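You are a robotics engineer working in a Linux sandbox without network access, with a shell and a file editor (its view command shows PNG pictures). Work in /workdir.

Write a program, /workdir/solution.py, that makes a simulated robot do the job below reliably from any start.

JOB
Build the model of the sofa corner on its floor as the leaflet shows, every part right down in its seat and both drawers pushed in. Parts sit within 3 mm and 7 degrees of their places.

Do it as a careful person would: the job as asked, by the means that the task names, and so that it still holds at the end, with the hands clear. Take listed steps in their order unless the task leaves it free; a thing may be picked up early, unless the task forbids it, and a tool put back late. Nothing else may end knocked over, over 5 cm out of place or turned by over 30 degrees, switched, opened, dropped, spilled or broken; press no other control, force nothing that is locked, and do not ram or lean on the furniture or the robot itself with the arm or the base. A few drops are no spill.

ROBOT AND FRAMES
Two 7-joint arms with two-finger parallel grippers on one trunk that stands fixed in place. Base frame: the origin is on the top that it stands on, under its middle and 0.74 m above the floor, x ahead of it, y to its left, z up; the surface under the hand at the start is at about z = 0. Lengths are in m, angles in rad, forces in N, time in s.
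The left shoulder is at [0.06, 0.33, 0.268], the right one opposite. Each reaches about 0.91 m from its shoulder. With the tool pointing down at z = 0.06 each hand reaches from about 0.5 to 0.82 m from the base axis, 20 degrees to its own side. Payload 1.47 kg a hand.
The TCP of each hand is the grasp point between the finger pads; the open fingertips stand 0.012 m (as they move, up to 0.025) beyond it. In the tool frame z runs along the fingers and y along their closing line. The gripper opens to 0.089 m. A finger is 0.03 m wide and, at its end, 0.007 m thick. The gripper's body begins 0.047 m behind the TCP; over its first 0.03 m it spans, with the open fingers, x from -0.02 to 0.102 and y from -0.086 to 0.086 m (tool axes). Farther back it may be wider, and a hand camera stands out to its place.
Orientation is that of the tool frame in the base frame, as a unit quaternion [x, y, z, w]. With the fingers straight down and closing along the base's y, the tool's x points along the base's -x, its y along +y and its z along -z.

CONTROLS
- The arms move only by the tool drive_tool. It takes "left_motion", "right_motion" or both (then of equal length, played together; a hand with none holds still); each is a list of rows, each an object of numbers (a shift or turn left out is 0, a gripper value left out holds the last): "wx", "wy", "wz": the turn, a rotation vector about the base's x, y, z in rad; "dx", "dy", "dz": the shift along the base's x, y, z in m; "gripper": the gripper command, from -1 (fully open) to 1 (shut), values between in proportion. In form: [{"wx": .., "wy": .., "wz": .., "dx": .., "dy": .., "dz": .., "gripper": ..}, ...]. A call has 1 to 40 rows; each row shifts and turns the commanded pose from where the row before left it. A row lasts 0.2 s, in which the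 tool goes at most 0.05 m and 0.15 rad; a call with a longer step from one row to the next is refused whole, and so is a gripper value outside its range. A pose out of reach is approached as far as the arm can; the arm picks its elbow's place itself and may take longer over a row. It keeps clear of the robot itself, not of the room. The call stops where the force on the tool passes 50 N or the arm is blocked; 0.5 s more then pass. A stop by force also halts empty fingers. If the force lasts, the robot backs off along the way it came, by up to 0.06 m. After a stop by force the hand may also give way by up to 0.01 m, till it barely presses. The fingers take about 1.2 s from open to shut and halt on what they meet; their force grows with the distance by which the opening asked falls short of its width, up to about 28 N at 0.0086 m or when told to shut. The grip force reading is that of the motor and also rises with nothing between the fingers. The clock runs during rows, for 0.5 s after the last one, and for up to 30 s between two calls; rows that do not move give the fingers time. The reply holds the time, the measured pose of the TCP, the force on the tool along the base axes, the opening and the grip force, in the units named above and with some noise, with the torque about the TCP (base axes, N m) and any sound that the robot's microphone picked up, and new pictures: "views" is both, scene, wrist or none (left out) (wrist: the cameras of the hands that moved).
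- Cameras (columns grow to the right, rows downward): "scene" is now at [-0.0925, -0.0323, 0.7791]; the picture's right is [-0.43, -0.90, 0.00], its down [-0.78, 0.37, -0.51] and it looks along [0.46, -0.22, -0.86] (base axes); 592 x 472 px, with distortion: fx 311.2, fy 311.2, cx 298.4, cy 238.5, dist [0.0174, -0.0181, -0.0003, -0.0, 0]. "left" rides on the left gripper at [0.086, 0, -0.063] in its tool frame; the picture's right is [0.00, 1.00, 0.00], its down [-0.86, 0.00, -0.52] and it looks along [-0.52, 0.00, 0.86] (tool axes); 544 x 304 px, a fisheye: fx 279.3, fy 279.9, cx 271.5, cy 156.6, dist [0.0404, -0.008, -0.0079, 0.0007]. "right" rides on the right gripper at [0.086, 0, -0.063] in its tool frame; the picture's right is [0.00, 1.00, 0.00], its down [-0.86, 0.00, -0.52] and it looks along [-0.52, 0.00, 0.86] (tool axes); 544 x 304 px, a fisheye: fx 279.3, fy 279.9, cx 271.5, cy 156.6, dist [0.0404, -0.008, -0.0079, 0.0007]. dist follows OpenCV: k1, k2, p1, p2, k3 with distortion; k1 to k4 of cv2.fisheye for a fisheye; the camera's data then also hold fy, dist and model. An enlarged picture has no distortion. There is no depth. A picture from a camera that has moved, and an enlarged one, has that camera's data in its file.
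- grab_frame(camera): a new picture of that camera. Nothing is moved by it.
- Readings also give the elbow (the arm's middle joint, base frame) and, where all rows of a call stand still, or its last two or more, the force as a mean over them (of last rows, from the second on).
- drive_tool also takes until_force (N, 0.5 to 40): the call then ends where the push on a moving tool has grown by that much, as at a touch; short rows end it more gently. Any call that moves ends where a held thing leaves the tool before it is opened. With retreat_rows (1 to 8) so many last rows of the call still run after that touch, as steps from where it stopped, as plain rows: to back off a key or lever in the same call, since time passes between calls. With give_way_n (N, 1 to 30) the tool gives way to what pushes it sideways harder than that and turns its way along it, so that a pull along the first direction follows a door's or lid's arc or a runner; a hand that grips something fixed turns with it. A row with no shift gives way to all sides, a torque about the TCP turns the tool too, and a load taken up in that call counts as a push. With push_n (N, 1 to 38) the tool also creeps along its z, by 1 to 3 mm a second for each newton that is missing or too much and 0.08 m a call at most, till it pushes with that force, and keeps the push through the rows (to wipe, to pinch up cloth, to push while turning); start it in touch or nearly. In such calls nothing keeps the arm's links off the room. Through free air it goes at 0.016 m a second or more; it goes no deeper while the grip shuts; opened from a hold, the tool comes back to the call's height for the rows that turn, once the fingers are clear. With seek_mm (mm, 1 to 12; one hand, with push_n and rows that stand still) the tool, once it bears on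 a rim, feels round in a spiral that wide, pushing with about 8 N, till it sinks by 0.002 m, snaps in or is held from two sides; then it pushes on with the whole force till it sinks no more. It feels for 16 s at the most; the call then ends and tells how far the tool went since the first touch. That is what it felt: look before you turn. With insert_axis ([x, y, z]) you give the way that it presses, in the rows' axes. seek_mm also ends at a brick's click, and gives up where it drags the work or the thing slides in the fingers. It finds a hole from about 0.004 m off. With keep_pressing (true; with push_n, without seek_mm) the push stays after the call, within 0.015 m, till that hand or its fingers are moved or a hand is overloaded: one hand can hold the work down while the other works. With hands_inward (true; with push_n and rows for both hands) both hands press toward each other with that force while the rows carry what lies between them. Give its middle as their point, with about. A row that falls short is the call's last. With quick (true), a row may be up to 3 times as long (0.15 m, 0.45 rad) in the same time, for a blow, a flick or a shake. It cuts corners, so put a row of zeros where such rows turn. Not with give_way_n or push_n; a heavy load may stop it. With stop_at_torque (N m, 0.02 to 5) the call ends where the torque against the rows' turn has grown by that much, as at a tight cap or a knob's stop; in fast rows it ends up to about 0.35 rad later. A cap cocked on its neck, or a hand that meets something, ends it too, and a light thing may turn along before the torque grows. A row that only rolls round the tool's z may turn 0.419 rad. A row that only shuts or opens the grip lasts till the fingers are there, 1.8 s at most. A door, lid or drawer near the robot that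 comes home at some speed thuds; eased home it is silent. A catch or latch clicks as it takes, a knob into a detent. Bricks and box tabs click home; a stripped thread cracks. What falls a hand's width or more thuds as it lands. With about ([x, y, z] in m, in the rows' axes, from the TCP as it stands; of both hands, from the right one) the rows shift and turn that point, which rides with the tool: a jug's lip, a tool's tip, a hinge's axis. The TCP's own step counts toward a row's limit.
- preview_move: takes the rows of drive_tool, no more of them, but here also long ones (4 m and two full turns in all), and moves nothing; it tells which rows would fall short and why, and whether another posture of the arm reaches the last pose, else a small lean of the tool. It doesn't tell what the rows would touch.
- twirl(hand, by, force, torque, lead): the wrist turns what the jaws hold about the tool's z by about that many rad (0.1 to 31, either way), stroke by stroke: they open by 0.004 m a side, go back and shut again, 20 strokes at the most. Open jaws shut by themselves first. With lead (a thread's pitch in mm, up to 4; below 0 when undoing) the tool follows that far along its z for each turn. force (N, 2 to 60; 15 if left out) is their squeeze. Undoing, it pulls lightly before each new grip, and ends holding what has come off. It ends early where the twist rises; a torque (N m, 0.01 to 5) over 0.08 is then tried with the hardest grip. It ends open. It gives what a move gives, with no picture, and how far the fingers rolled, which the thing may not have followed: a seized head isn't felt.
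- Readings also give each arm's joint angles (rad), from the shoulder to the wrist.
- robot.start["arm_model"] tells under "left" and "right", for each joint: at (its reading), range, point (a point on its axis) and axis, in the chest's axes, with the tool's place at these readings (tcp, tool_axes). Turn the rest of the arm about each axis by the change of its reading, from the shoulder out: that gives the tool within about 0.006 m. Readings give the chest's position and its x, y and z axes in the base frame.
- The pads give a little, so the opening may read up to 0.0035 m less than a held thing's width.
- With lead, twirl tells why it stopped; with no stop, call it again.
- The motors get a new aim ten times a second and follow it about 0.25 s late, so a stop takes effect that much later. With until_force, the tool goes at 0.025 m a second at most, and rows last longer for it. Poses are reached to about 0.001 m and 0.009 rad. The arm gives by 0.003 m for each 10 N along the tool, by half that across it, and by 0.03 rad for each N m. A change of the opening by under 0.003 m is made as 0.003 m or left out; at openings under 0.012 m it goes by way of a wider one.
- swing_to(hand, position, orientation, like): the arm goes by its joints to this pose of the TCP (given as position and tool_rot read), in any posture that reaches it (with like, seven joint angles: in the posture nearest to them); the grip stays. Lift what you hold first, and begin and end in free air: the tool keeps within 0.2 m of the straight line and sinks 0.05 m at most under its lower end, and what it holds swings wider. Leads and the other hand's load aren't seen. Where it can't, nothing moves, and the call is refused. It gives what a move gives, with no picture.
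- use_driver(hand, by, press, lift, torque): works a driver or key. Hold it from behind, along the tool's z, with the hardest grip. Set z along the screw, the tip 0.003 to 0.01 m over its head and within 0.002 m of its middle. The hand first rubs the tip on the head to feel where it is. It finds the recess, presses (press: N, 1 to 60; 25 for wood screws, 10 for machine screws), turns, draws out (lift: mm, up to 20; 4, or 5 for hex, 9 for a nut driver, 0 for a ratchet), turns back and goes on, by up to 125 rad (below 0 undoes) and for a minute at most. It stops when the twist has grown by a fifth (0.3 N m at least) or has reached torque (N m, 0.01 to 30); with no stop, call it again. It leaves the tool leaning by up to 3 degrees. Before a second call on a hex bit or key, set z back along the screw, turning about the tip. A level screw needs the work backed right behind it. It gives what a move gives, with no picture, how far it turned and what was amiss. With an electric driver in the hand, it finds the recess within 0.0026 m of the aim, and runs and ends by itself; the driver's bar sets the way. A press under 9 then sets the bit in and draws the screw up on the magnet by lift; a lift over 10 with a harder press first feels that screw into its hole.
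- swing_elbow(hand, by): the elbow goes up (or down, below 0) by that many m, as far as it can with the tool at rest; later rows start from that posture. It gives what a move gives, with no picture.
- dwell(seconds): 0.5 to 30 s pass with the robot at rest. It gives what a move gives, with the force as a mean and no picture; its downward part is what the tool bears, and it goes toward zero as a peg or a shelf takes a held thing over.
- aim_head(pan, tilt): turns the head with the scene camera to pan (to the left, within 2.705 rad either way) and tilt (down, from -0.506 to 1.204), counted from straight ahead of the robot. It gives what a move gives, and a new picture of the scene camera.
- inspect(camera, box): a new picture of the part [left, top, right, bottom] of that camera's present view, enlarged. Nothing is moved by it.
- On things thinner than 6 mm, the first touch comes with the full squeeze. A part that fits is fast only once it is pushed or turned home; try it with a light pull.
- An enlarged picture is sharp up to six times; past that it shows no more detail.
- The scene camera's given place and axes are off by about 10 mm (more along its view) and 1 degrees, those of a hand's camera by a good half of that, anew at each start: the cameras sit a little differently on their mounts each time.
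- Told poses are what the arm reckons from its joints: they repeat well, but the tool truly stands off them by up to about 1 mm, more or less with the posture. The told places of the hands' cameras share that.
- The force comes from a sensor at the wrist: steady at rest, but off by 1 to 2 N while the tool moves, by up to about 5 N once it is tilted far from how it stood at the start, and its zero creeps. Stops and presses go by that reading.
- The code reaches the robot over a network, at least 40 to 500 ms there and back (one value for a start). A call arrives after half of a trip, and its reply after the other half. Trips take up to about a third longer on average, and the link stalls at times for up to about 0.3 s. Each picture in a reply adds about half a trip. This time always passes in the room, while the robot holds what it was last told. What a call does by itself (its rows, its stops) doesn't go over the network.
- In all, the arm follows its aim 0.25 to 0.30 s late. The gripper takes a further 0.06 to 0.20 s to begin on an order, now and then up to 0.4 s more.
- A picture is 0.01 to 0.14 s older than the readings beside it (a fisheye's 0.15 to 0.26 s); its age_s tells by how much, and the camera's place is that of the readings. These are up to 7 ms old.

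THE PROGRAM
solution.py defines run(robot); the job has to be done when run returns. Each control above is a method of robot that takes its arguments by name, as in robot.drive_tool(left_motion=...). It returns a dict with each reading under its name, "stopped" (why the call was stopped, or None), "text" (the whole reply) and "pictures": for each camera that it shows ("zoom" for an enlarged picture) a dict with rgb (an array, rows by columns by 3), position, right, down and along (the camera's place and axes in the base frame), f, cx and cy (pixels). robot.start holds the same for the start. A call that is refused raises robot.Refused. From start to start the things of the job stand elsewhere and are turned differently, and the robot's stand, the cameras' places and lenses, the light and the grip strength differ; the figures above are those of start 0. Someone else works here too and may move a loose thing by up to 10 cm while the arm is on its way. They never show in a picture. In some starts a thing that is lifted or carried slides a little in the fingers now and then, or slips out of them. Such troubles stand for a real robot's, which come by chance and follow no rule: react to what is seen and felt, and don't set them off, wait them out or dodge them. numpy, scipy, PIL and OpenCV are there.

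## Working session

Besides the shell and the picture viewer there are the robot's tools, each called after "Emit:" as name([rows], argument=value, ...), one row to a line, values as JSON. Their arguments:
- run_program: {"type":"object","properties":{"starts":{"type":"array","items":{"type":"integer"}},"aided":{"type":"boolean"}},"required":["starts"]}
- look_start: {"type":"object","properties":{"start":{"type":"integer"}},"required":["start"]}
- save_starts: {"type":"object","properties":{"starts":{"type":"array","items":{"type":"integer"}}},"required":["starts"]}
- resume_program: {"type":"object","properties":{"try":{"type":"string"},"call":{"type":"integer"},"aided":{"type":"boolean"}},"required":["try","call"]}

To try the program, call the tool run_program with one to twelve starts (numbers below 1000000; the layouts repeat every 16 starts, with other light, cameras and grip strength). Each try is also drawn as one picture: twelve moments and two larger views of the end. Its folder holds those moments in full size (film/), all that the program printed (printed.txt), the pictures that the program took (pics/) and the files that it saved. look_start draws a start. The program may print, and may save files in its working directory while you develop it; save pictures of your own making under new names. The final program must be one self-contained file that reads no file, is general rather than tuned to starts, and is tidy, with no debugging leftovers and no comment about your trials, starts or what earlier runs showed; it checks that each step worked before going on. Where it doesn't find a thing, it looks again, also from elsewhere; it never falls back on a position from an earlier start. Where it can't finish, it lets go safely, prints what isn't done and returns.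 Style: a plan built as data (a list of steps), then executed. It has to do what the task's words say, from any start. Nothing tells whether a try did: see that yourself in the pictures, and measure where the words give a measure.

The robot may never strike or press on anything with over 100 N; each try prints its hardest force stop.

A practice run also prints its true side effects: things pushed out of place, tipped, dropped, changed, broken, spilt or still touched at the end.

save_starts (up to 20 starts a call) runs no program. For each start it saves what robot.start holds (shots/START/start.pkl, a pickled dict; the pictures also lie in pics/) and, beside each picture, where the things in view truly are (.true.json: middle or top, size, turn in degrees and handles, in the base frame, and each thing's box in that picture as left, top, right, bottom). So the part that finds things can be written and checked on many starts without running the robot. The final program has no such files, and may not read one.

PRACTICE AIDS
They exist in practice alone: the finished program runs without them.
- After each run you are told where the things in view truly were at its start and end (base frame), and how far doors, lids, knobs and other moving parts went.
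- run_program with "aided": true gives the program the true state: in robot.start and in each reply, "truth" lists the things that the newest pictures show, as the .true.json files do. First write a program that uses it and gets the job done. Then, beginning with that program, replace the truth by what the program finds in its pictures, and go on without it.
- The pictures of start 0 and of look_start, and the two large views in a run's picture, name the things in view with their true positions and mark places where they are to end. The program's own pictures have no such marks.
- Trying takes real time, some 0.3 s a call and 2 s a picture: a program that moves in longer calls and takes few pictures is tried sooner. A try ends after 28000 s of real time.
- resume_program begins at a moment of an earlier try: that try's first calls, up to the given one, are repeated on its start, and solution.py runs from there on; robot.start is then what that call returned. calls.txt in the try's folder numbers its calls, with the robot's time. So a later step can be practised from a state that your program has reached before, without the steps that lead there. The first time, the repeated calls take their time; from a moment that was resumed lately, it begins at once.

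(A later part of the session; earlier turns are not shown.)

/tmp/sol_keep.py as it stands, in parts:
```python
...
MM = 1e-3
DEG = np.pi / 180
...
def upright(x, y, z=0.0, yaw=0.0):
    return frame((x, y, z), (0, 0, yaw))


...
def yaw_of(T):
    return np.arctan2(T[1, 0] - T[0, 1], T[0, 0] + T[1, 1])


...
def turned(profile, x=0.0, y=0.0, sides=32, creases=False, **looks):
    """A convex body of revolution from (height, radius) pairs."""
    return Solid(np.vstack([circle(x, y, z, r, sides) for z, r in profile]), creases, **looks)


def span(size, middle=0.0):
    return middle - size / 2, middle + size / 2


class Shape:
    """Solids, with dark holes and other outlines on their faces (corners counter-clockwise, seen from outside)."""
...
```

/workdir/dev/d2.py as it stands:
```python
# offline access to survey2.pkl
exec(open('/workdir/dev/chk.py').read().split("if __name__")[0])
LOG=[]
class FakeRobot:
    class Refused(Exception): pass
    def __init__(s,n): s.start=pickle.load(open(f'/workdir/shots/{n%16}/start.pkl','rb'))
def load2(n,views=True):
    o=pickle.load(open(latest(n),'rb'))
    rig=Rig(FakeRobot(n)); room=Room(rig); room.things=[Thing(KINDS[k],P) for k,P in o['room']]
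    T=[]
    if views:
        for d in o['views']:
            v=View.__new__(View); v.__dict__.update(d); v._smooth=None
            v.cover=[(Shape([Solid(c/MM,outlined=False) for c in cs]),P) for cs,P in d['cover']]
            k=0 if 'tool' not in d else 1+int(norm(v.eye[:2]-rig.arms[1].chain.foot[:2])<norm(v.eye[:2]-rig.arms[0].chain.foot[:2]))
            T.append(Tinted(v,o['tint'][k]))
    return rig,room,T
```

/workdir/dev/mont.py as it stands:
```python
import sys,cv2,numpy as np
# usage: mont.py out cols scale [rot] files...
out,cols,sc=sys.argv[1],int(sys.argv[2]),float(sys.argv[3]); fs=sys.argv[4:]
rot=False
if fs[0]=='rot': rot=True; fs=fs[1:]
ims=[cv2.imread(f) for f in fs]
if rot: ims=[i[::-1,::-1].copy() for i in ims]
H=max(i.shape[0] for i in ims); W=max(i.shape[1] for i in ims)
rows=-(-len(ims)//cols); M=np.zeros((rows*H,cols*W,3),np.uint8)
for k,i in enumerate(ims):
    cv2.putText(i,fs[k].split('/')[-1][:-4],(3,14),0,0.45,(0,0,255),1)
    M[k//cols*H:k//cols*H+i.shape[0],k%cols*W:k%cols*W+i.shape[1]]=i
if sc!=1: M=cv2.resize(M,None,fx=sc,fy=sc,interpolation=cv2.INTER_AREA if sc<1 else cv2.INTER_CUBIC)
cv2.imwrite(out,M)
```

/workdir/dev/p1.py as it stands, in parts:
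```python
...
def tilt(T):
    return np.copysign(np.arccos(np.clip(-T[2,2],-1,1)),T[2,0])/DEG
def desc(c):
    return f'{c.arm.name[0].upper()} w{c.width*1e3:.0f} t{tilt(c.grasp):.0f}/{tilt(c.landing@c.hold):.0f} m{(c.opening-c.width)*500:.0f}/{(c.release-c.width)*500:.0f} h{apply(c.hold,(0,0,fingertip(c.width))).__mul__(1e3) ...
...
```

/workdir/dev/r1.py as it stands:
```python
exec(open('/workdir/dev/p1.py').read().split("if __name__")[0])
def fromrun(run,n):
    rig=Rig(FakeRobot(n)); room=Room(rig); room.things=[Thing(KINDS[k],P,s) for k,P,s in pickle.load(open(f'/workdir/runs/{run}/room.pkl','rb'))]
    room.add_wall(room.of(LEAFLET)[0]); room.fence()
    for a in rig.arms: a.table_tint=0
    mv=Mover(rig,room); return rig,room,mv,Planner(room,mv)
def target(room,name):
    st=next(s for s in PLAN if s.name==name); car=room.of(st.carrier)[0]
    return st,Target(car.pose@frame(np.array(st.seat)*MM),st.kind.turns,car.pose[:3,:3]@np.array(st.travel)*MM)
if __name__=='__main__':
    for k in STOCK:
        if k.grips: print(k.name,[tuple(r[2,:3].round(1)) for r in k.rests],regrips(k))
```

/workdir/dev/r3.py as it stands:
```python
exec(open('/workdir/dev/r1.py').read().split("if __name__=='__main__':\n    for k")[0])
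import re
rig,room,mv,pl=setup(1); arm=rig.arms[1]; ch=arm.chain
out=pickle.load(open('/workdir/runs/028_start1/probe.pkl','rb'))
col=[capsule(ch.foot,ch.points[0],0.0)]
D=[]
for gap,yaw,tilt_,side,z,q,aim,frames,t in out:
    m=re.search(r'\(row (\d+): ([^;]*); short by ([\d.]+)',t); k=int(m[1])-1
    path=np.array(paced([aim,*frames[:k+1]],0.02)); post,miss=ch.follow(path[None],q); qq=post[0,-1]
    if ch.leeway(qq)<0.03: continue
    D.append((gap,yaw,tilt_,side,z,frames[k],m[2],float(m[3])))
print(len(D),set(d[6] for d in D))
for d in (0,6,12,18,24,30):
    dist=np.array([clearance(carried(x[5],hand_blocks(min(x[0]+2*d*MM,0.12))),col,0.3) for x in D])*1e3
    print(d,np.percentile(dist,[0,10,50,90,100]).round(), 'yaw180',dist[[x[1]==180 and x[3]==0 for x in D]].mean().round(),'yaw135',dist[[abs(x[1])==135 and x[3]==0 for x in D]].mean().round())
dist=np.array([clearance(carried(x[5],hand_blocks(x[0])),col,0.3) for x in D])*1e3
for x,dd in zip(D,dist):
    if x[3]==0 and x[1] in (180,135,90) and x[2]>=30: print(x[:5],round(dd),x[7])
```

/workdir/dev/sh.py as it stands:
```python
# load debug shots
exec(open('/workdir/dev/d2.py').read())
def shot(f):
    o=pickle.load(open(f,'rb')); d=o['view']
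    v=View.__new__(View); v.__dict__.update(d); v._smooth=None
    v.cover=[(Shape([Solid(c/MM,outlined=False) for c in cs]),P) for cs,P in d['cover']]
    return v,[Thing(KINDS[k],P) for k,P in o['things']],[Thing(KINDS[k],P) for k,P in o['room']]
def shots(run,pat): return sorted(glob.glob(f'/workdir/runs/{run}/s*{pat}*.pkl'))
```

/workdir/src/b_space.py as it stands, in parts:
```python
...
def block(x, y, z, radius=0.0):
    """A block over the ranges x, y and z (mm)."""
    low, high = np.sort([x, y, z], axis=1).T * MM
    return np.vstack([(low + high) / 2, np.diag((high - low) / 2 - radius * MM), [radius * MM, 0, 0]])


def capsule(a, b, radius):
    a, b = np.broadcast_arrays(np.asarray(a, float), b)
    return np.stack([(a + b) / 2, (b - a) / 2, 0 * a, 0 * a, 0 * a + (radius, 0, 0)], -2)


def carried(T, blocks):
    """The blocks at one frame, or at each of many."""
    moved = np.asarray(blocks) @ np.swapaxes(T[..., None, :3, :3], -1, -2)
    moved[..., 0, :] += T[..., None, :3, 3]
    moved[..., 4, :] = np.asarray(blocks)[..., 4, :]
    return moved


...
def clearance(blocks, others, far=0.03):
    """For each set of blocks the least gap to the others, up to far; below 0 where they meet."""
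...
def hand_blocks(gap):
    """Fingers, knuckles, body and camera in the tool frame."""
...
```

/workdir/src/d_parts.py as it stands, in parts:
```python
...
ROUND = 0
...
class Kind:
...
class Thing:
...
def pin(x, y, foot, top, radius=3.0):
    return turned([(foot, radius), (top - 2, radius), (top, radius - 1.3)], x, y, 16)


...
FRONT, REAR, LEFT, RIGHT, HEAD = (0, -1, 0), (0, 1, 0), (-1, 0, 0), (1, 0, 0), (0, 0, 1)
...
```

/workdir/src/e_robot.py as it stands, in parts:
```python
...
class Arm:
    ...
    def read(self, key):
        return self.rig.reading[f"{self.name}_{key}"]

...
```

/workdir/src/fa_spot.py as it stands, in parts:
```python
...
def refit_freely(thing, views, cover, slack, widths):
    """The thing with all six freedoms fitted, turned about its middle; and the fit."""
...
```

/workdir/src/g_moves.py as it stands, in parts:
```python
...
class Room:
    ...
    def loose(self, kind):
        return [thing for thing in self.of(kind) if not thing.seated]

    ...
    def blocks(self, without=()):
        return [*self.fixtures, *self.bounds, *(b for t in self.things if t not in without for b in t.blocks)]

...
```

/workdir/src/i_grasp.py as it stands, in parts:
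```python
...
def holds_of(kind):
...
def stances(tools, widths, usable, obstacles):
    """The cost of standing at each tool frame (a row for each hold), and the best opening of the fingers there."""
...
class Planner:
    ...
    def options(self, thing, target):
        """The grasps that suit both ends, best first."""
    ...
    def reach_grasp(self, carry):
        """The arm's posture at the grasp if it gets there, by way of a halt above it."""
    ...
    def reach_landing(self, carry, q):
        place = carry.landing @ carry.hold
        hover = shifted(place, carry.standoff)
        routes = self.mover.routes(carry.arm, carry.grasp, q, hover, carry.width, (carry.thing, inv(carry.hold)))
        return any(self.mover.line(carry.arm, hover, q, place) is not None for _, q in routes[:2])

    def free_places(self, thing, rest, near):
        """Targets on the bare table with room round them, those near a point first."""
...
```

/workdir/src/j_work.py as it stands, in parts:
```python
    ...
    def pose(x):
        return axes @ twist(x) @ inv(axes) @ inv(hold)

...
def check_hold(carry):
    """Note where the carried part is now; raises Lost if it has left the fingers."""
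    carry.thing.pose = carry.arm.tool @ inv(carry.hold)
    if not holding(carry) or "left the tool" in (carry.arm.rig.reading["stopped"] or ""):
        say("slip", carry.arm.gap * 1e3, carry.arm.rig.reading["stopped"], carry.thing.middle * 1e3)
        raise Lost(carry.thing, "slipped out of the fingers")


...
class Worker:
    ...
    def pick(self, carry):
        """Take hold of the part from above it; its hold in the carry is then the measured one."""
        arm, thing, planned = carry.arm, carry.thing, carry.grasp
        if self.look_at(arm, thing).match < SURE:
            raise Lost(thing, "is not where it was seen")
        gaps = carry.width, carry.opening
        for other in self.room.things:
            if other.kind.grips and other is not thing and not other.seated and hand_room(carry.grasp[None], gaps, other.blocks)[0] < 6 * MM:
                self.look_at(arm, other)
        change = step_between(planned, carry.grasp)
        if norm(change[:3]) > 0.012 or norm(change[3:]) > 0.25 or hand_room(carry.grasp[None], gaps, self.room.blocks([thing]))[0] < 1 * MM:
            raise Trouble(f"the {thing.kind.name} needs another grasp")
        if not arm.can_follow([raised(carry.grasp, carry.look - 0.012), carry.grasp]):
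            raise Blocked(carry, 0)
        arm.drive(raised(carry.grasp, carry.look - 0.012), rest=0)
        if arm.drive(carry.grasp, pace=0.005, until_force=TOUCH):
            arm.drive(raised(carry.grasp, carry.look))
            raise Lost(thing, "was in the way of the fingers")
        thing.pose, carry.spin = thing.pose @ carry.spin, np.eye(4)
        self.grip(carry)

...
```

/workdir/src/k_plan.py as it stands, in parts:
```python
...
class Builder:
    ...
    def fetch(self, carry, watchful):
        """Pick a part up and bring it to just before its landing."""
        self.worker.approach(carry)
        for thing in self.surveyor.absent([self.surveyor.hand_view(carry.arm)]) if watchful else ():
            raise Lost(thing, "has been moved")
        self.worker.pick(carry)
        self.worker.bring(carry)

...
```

```bash
cd /workdir; cat >> dev/r3.py <<'EOF'
print('fit')
P=[]
for gap,yaw,tilt_,side,z,q,aim,frames,t in out:
    m=re.search(r'\(row (\d+): ([^;]*); short by ([\d.]+)',t); k=int(m[1])-1
    if any(d[:5]==(gap,yaw,tilt_,side,z) for d in D) and abs(yaw)>=45: P.append((gap,yaw,tilt_,side,z,carried(frames[k-1],hand_blocks(gap)),carried(frames[k],hand_blocks(gap))))
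A=np.array([p[5] for p in P]); B=np.array([p[6] for p in P])
for name,mk in (('capsule',lambda z0,r:[capsule(ch.foot+(0,0,z0),ch.points[0],r)]),('cyl',lambda z0,r:[carried(upright(*ch.foot,a),block(span(2e3*r),span(2e3*r*0.27),(z0*1e3,260))[None])[0] for a in np.arange(0,180,15)*DEG])):
  for z0 in (0,0.01,0.02,0.03,0.04,0.05,0.06,0.07,0.08):
    b=clearance(B,mk(z0,0.063),0.3)*1e3; a=clearance(A,mk(z0,0.063),0.3)*1e3
    print(name,z0,'fail',np.percentile(b,[0,10,50,90,100]).round(),'pass',np.percentile(a,[0,10,50,90,100]).round())
EOF
python dev/r3.py | sed -n '/fit/,$p'
```

```text
fit
capsule 0 fail [-10.   1.  12.  17.  18.] pass [-6.  6. 18. 23. 24.]
capsule 0.01 fail [-10.   1.  12.  17.  18.] pass [-6.  6. 18. 23. 24.]
capsule 0.02 fail [-10.   1.  12.  17.  18.] pass [-6.  6. 18. 23. 24.]
capsule 0.03 fail [-10.   1.  12.  17.  18.] pass [-6.  6. 18. 23. 24.]
capsule 0.04 fail [-10.   1.  12.  17.  18.] pass [-6.  6. 18. 23. 24.]
capsule 0.05 fail [-10.   1.  13.  18.  19.] pass [-6.  6. 19. 23. 25.]
capsule 0.06 fail [-10.   1.  13.  18.  22.] pass [-6.  6. 19. 24. 27.]
capsule 0.07 fail [-10.   1.  14.  21.  26.] pass [-6.  6. 20. 27. 31.]
capsule 0.08 fail [-10.   1.  16.  26.  30.] pass [-6.  6. 22. 30. 35.]
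cyl 0 fail [-11.  -4.  10.  15.  16.] pass [-9.  2. 16. 21. 22.]
cyl 0.01 fail [-11.  -3.  10.  15.  16.] pass [-9.  2. 16. 21. 22.]
cyl 0.02 fail [-11.  -3.  10.  15.  16.] pass [-9.  4. 16. 21. 22.]
cyl 0.03 fail [-11.  -3.  11.  15.  16.] pass [-9.  5. 17. 21. 22.]
cyl 0.04 fail [-11.  -3.  11.  16.  18.] pass [-9.  5. 17. 21. 23.]
cyl 0.05 fail [-11.  -3.  11.  20.  22.] pass [-9.  5. 17. 25. 28.]
cyl 0.06 fail [-11.  -3.  12.  24.  30.] pass [-9.  5. 18. 30. 33.]
cyl 0.07 fail [-11.  -3.  12.  27.  39.] pass [-9.  5. 19. 32. 42.]
cyl 0.08 fail [-11.  -3.  13.  32.  47.] pass [-9.  5. 19. 37. 50.]
```

```bash
cd /workdir; cat >> dev/r3.py <<'EOF'
print('blocks')
col=[capsule(ch.foot,ch.points[0],0.0)]
for p in P:
    if p[3]==0 and p[1] in (180,135,90) and p[0]==0.03:
        b=np.array([clearance(x[None],col,0.3) for x in p[6]])*1e3
        print(p[:5],'plate',min(b[0],b[3]).round(),'link',min(b[2],b[5]).round(),b[6:].round(), 'tcp',(p[6][7][0]-ch.foot).round(3))
EOF
python dev/r3.py | sed -n '/blocks/,$p'
```

```text
blocks
(0.03, 90, 30, 0, 0.02) plate 85.0 link 85.0 [ 79.  98. 115. 137. 163. 145.] tcp [ 0.15 -0.01  0.09]
(0.03, 90, 30, 0, 0.08) plate 85.0 link 85.0 [ 79.  98. 115. 137. 163. 145.] tcp [ 0.15 -0.01  0.15]
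(0.03, 90, 45, 0, 0.02) plate 77.0 link 88.0 [ 90. 110. 134. 149. 172. 150.] tcp [ 0.16 -0.01  0.07]
(0.03, 90, 45, 0, 0.08) plate 77.0 link 88.0 [ 90. 110. 134. 149. 172. 150.] tcp [ 0.16 -0.01  0.13]
(0.03, 90, 60, 0, 0.02) plate 78.0 link 98.0 [107. 127. 157. 165. 182. 159.] tcp [ 0.18 -0.01  0.06]
(0.03, 90, 60, 0, 0.08) plate 78.0 link 98.0 [107. 127. 157. 165. 182. 159.] tcp [ 0.18 -0.01  0.12]
(0.03, 135, 30, 0, 0.02) plate 69.0 link 76.0 [ 88.  90. 102.  94. 179. 172.] tcp [ 0.14 -0.    0.08]
(0.03, 135, 30, 0, 0.08) plate 81.0 link 88.0 [100. 102. 114. 105. 190. 183.] tcp [ 0.16 -0.    0.14]
(0.03, 135, 45, 0, 0.02) plate 68.0 link 85.0 [102. 107. 128. 118. 195. 175.] tcp [ 0.16 -0.    0.07]
(0.03, 135, 45, 0, 0.08) plate 80.0 link 97.0 [113. 119. 140. 130. 207. 186.] tcp [ 0.17 -0.    0.13]
(0.03, 135, 60, 0, 0.02) plate 75.0 link 101.0 [121. 130. 156. 147. 201. 180.] tcp [ 0.18 -0.    0.06]
(0.03, 135, 60, 0, 0.08) plate 75.0 link 101.0 [121. 130. 156. 147. 201. 180.] tcp [ 0.18 -0.    0.12]
(0.03, 180, 30, 0, 0.02) plate 62.0 link 79.0 [ 96.  93.  98.  70. 167. 169.] tcp [0.13 0.   0.08]
(0.03, 180, 30, 0, 0.08) plate 79.0 link 97.0 [114. 111. 116.  88. 185. 187.] tcp [0.15 0.   0.14]
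(0.03, 180, 45, 0, 0.02) plate 59.0 link 84.0 [105. 107. 121.  95. 185. 168.] tcp [0.14 0.   0.07]
(0.03, 180, 45, 0, 0.08) plate 77.0 link 102.0 [123. 125. 139. 113. 201. 186.] tcp [0.16 0.   0.13]
(0.03, 180, 60, 0, 0.02) plate 59.0 link 89.0 [111. 118. 140. 119. 181. 161.] tcp [0.15 0.   0.05]
(0.03, 180, 60, 0, 0.08) plate 76.0 link 107.0 [129. 136. 158. 137. 199. 178.] tcp [0.17 0.   0.11]
```

```bash
cd /workdir; cat > dev/r4.py <<'EOF'
exec(open('/workdir/dev/r1.py').read().split("if __name__=='__main__':\n    for k")[0])
rig,room,mv,pl=fromrun('027_start6',6); st,tg=target(room,'right armrest'); th=room.loose(st.kind)[0]
print(th.middle*1e3,th.pose[:3,:3].round(2))
holds=holds_of(th.kind)
for rest in (th.pose,upright(0.43,0.03)):
    tools=rest@holds.frames[:,None]
    c,o=stances(tools,holds.widths,np.ones(len(holds.costs),bool),room.blocks([th])[1:])
    print(sorted({(round(holds.widths[r]*1e3),int(holds.groups[r]),round(tilt(tools[r,0]))) for r in np.flatnonzero(np.isfinite(c[:,0]))}))
for p in itertools.islice(pl.free_places(th,th.kind.rests[0],np.array([0.42,0,0])),8):
    print(p.pose[:3,3],round(yaw_of(p.pose)/DEG))
    for c in itertools.islice(pl.options(th,p),6):
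        q=pl.reach_grasp(c); print('  ',desc(c),q is not None,q is not None and pl.reach_landing(c,q))
EOF
python dev/r4.py
```

```text
[430.    30.     8.45] [[ 0.  1.  0.]
 [-0.  0. -1.]
 [-1.  0.  0.]]
[(32, 106, -30), (32, 107, -15), (32, 108, 0), (32, 109, 15), (32, 110, 30), (32, 111, 45), (32, 112, 60), (32, 120, 0), (32, 121, 15), (32, 122, 30), (32, 123, 45), (32, 124, 60), (32, 142, -30), (32, 143, -15), (41, 53, -15), (41, 54, 0), (41, 55, 15), (41, 56, 30), (41, 57, 45), (41, 58, 60), (41, 76, -30), (41, 77, -15), (41, 78, 0), (41, 79, 15), (41, 80, 30), (41, 81, 45)]
[(17, 16, -30), (17, 17, -15), (17, 18, 0), (17, 19, 15), (17, 20, 30), (17, 21, 45), (17, 22, 60), (17, 39, -45), (17, 40, -30), (17, 41, -15), (17, 42, 0), (17, 43, 15), (17, 44, 30), (17, 45, 45), (17, 46, 60), (41, 48, 0), (41, 49, 15), (41, 50, 30), (41, 51, 45), (41, 52, 60), (41, 69, -45), (41, 70, -30), (41, 71, -15), (41, 81, -45), (41, 82, -30), (41, 83, -15), (41, 84, 0), (41, 85, 15), (41, 86, 30), (41, 87, 45), (41, 88, 60)]
[0.43 0.03 0.  ] -90
[0.43 0.03 0.  ] 0
[0.43 0.03 0.  ] 90
[0.43 0.03 0.  ] 180
[0.34 0.09 0.  ] -90
[0.34 0.09 0.  ] 0
[0.34 0.09 0.  ] 90
[0.34 0.09 0.  ] 180
```

```bash
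cd /workdir; for d in runs/02[0-7]_*; do [ -f $d/log.txt ] && echo "$d grips $(grep -c '^grip' $d/log.txt) : $(grep -n 'slipped\|has been moved\|not where' $d/log.txt | sed 's/TROUBLE the //; s/slipped out of the fingers/SLIP/; s/is not where it was seen/nw/; s/has been moved/MOVED/' | tr '\n' ';')"; done; grep -h "^slip" runs/027*/log.txt | cut -c1-170
```

```text
runs/020_start4 grips 4 : 
runs/020_start9 grips 9 : 
runs/021_start0 grips 16 : 169:table top nw;211:vase nw;218:vase nw;232:vase nw;239:vase nw;246:vase nw;253:vase nw;260:vase nw;267:vase nw;274:vase nw;281:vase nw;288:vase nw;
runs/021_start2 grips 4 : 47:leg SLIP;94:leg nw;103:leg nw;
runs/021_start4 grips 9 : 93:base SLIP;
runs/021_start9 grips 25 : 209:drawer SLIP;250:drawer nw;255:drawer nw;260:drawer nw;265:drawer nw;
runs/022_start0 grips 16 : 
runs/022_start2 grips 21 : 204:sideboard nw;
runs/022_start4 grips 18 : 86:base SLIP;
runs/022_start9 grips 24 : 95:pad nw;102:pad SLIP;217:sideboard SLIP;224:sideboard SLIP;
runs/027_start1 grips 14 : 84:pad SLIP;92:pad SLIP;
runs/027_start10 grips 3 : 
runs/027_start3 grips 20 : 
runs/027_start5 grips 22 : 
runs/027_start6 grips 31 : 118:armrest SLIP;127:armrest SLIP;133:armrest nw;
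runs/027_start8 grips 24 : 65:leg SLIP;108:pad SLIP;114:pad MOVED;206:lamp stand SLIP;212:lamp stand nw;218:lamp stand nw;224:lamp stand nw;230:lamp stand nw;236:lamp stand nw;267:sideboard MOVED;
slip 30.40 stopped in row 7 (right hand): the held thing left the tool; the commanded pose is now the measured one [382.35 -49.18 120.19]
slip 17.20 stopped in row 5 (right hand): the held thing left the tool; the commanded pose is now the measured one [377.22   4.22 119.53]
slip 0.00 stopped in row 19 (left hand): the held thing left the tool; the commanded pose is now the measured one [315.46  98.62 164.69]
slip 0.00 stopped in row 17 (left hand): the held thing left the tool; the commanded pose is now the measured one [354.41 -76.67 165.38]
slip 0.00 stopped in row 6 (right hand): the held thing left the tool; the commanded pose is now the measured one [338.44 -41.94 112.5 ]
slip 0.00 stopped in row 7 (right hand): the held thing left the tool; the commanded pose is now the measured one [ 465.14 -161.9   119.77]
slip 0.00 stopped in row 5 (right hand): the held thing left the tool; the commanded pose is now the measured one [ 291.02 -566.24  161.14]
```

```bash
cd /workdir; sed -n '/== lamp stand/,/== lampshade/p' runs/027_start8/log.txt | cut -c1-200 | head -50; rm -f pics/m.png; python dev/mont.py pics/m.png 4 0.6 runs/027_start8/s08[0-3]*.jpg runs/027_start8/s087*.jpg runs/027_start8/s10[3-5]*.jpg
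```

```text
== lamp stand t 977.50 825
carry R from [ 292. -566.   56.] w12 t-0/-0 m9/9 h[0, 0, 82] so22
look lamp stand [-0.63 -0.84  0.  ] 0.00 0.85 1.00
grip 12.10 11.80 [-0.12 -0.8   0.  ] -0.00 0.76 0.89
slip 0.00 stopped in row 5 (right hand): the held thing left the tool; the commanded pose is now the measured one [ 291.02 -566.24  161.14]
TROUBLE the lamp stand slipped out of the fingers
== lamp stand t 1000.00 838
found lamp stand [ 314.83 -490.72   10.85] [-0.    0.99 -0.11] 161.96 ([0.57, 0.4, 0.38], 0.87)
== lamp stand t 1048.40 859
detour R from [ 315. -491.   11.] w12 t7/7 m9/9 h[0, -2, 87] so18 to [545.64  30.    17.2 ] [-0.    0.99 -0.11]
look lamp stand [-0.25  0.39  0.  ] 0.11 0.72 1.00
TROUBLE the lamp stand is not where it was seen
== lamp stand t 1066.00 870
found lamp stand [ 314.84 -490.37   10.85] [-0.    0.99 -0.11] 161.98 ([0.48, 0.42, 0.49], 0.89)
== lamp stand t 1119.20 891
detour R from [ 315. -490.   11.] w12 t7/7 m9/9 h[0, -2, 87] so18 to [545.64  30.    17.2 ] [-0.    0.99 -0.11]
look lamp stand [-0.39  0.12  0.  ] 0.07 0.69 1.00
TROUBLE the lamp stand is not where it was seen
== lamp stand t 1136.80 901
found lamp stand [ 314.78 -490.57   10.85] [-0.    0.99 -0.11] 161.99 ([0.52, 0.41, 0.49], 0.89)
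== lamp stand t 1178.30 920
detour R from [ 315. -491.   11.] w12 t7/7 m9/9 h[0, -2, 87] so18 to [545.64  30.    17.2 ] [-0.    0.99 -0.11]
look lamp stand [-0.2   0.15  0.  ] 0.08 0.69 1.00
TROUBLE the lamp stand is not where it was seen
== lamp stand t 1195.70 928
found lamp stand [ 314.8  -490.55   10.85] [-0.    0.99 -0.11] 161.92 ([0.52, 0.43, 0.48], 0.89)
== lamp stand t 1236.90 947
detour R from [ 315. -491.   11.] w12 t7/7 m9/9 h[0, -2, 87] so18 to [545.64  30.    17.2 ] [-0.    0.99 -0.11]
look lamp stand [-0.07  0.18  0.  ] 0.12 0.71 1.00
TROUBLE the lamp stand is not where it was seen
== lamp stand t 1255.40 958
found lamp stand [ 314.89 -490.39   10.85] [-0.    0.99 -0.11] 162.03 ([0.51, 0.42, 0.47], 0.9)
== lamp stand t 1296.30 976
detour R from [ 315. -490.   11.] w12 t7/7 m9/9 h[0, -2, 87] so18 to [545.64  30.    17.2 ] [-0.    0.99 -0.11]
look lamp stand [-0.08 -0.17  0.  ] 0.33 0.69 1.00
TROUBLE the lamp stand is not where it was seen
== lamp stand t 1314.20 984
found lamp stand [ 314.89 -490.46   10.85] [-0.    0.99 -0.11] 161.92 ([0.48, 0.47, 0.49], 0.88)
== lamp stand t 1354.30 1000
detour R from [ 315. -490.   11.] w12 t7/7 m9/9 h[0, -2, 87] so18 to [545.64  30.    17.2 ] [-0.    0.99 -0.11]
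look lamp stand [-0.13 -0.21  0.  ] 0.43 0.72 1.00
grip 11.60 11.80 [ 0.17 -0.2   0.02] 0.64 0.60 0.78
held lamp stand still [ 0.1   0.03 -0.04 -0.03 -1.48  0.28] 0.59 moved [ -0.46   0.01   0.85  -0.04 -32.93  -0.68] 0.85
set down [ 0.41  0.32 -0.76 -2.43  0.25  1.2 ]
== lamp stand t 1394.50 1016
carry L from [490.  30.  11.] w12 t-37/60 m9/9 h[0, -3, 79] so22
look lamp stand [1.06 1.08 0.  ] 0.12 0.76 1.00
grip 11.60 11.80 [-0.05  0.92  0.04] -0.75 0.64 0.45
held lamp stand still [ 0.04 -0.02 -0.   -0.23  3.12 -0.17] 0.91 moved [-0.11 -0.1  -1.14 -1.51 21.43 -1.46] 0.96
floor [-0.01 -0.32 -0.07 -0.05 -0.22  3.09] [0.24 0.29 0.66] 0.97 0.14
```

View /workdir/pics/m.png

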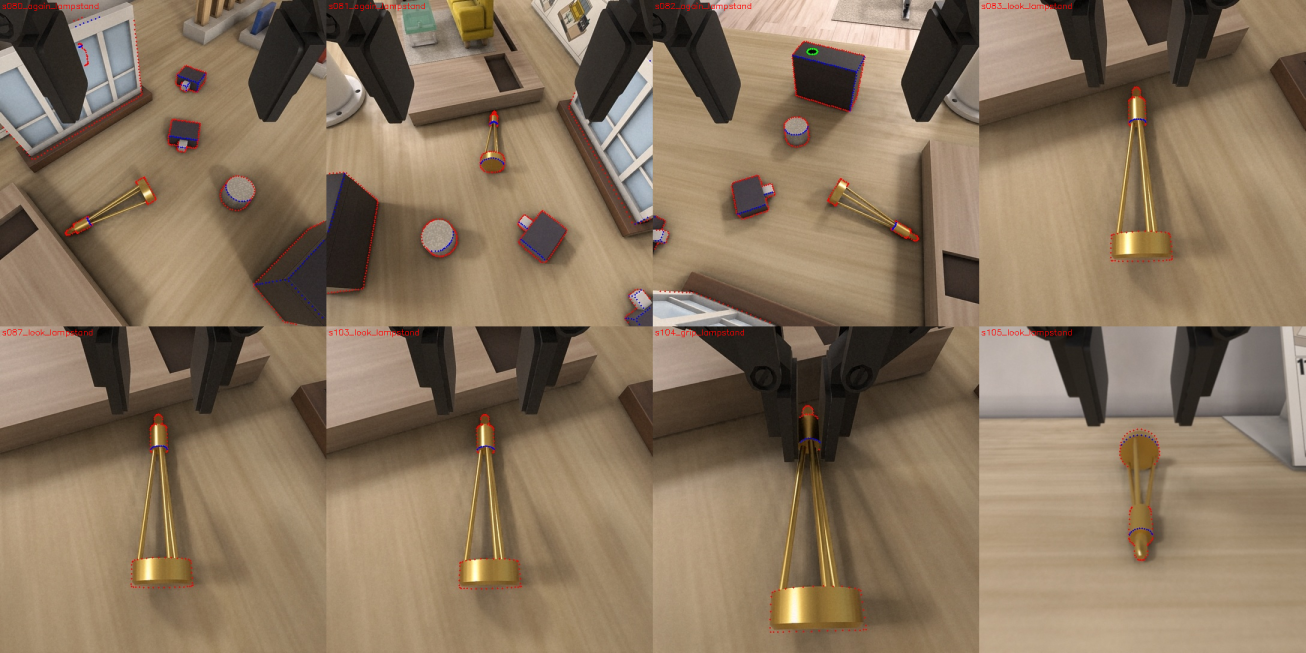

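```bash
cd /workdir; cat > dev/r5.py <<'EOF'
exec(open('/workdir/dev/sh.py').read())
from scipy.optimize import minimize
def mk(p):
    r,h,ch,c0,c1,rc,top=p
    return Shape([turned([(0,r-ch),(ch+1e-3,r),(h,r)],creases=True), turned([(c0,rc),(c1,rc)],creases=True),
       turned([(h,11),(64,6)],outlined=False),turned([(64,6),(c0,4.5)],outlined=False),pin(0,0,c1,top)])
fs=shots('027_start8','083')+shots('027_start8','104')+shots('027_start8','105')+shots('027_start8','106')+shots('027_start8','078')+shots('027_start5','look_lampst')+shots('027_start3','look_lampst')+shots('027_start3','grip_lampst')
S=[shot(f) for f in fs]
def score(p):
    sh=mk(p); out=[]
    for v,th,room in S:
        k=Kind('x',sh,falls=[FRONT],turns=ROUND); t=Thing(k,th[0].pose)
        f,r=refit_freely(t,[v],(),(0.5*MM,0.01),(1.2,0.7,0.4,0.3,0.3)); out.append(r.match)
    return np.array(out)
p0=[16,11.5,0.01,82,100,5.9,112]
print(score(p0))
for r in (15.2,15.6,16):
  for ch in (0.01,1.3,2):
    for h in (11.5,12): print(r,ch,h,score([r,h,ch,82,100,5.9,112]).round(2),score([r,h,ch,82,100,5.9,112]).mean().round(3))
import cv2
v=S[1][0]; cv2.imwrite('/workdir/pics/m.png',cv2.resize(v.rgb[::-1,::-1,::-1][380:544,150:400],None,fx=3,fy=3))
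EOF
rm -f pics/m.png; python dev/r5.py
```

```text
[0.73 0.6  0.79 0.66 0.85 0.85 0.89 0.75]
15.2 0.01 11.5 [0.77 0.61 0.91 0.92 0.73 0.65 0.76 0.61] 0.745
15.2 0.01 12 [0.75 0.7  0.76 0.92 0.65 0.71 0.64 0.63] 0.72
15.2 1.3 11.5 [0.78 0.62 0.94 0.89 0.73 0.72 0.77 0.78] 0.78
15.2 1.3 12 [0.76 0.69 0.96 0.89 0.73 0.71 0.78 0.74] 0.781
15.2 2 11.5 [0.83 0.63 0.91 0.88 0.72 0.72 0.8  0.78] 0.785
15.2 2 12 [0.8  0.73 0.96 0.88 0.73 0.72 0.79 0.76] 0.795
15.6 0.01 11.5 [0.77 0.64 0.89 0.62 0.9  0.84 0.89 0.76] 0.79
15.6 0.01 12 [0.75 0.75 0.83 0.62 0.83 0.76 0.8  0.76] 0.763
15.6 1.3 11.5 [0.79 0.68 0.93 0.62 0.9  0.86 0.89 0.96] 0.83
15.6 1.3 12 [0.77 0.76 0.93 0.62 0.9  0.86 0.89 0.96] 0.838
15.6 2 11.5 [0.84 0.71 0.94 0.62 0.9  0.86 0.89 0.94] 0.839
15.6 2 12 [0.8  0.78 0.91 0.62 0.9  0.86 0.89 0.96] 0.842
16 0.01 11.5 [0.73 0.6  0.79 0.66 0.85 0.85 0.89 0.75] 0.767
16 0.01 12 [0.73 0.68 0.77 0.66 0.78 0.72 0.81 0.7 ] 0.731
16 1.3 11.5 [0.75 0.62 0.92 0.64 0.9  0.86 0.91 0.93] 0.817
16 1.3 12 [0.74 0.71 0.92 0.64 0.9  0.85 0.91 0.91] 0.822
16 2 11.5 [0.77 0.64 0.92 0.64 0.9  0.86 0.93 0.93] 0.822
16 2 12 [0.75 0.69 0.92 0.64 0.9  0.86 0.91 0.91] 0.822
```

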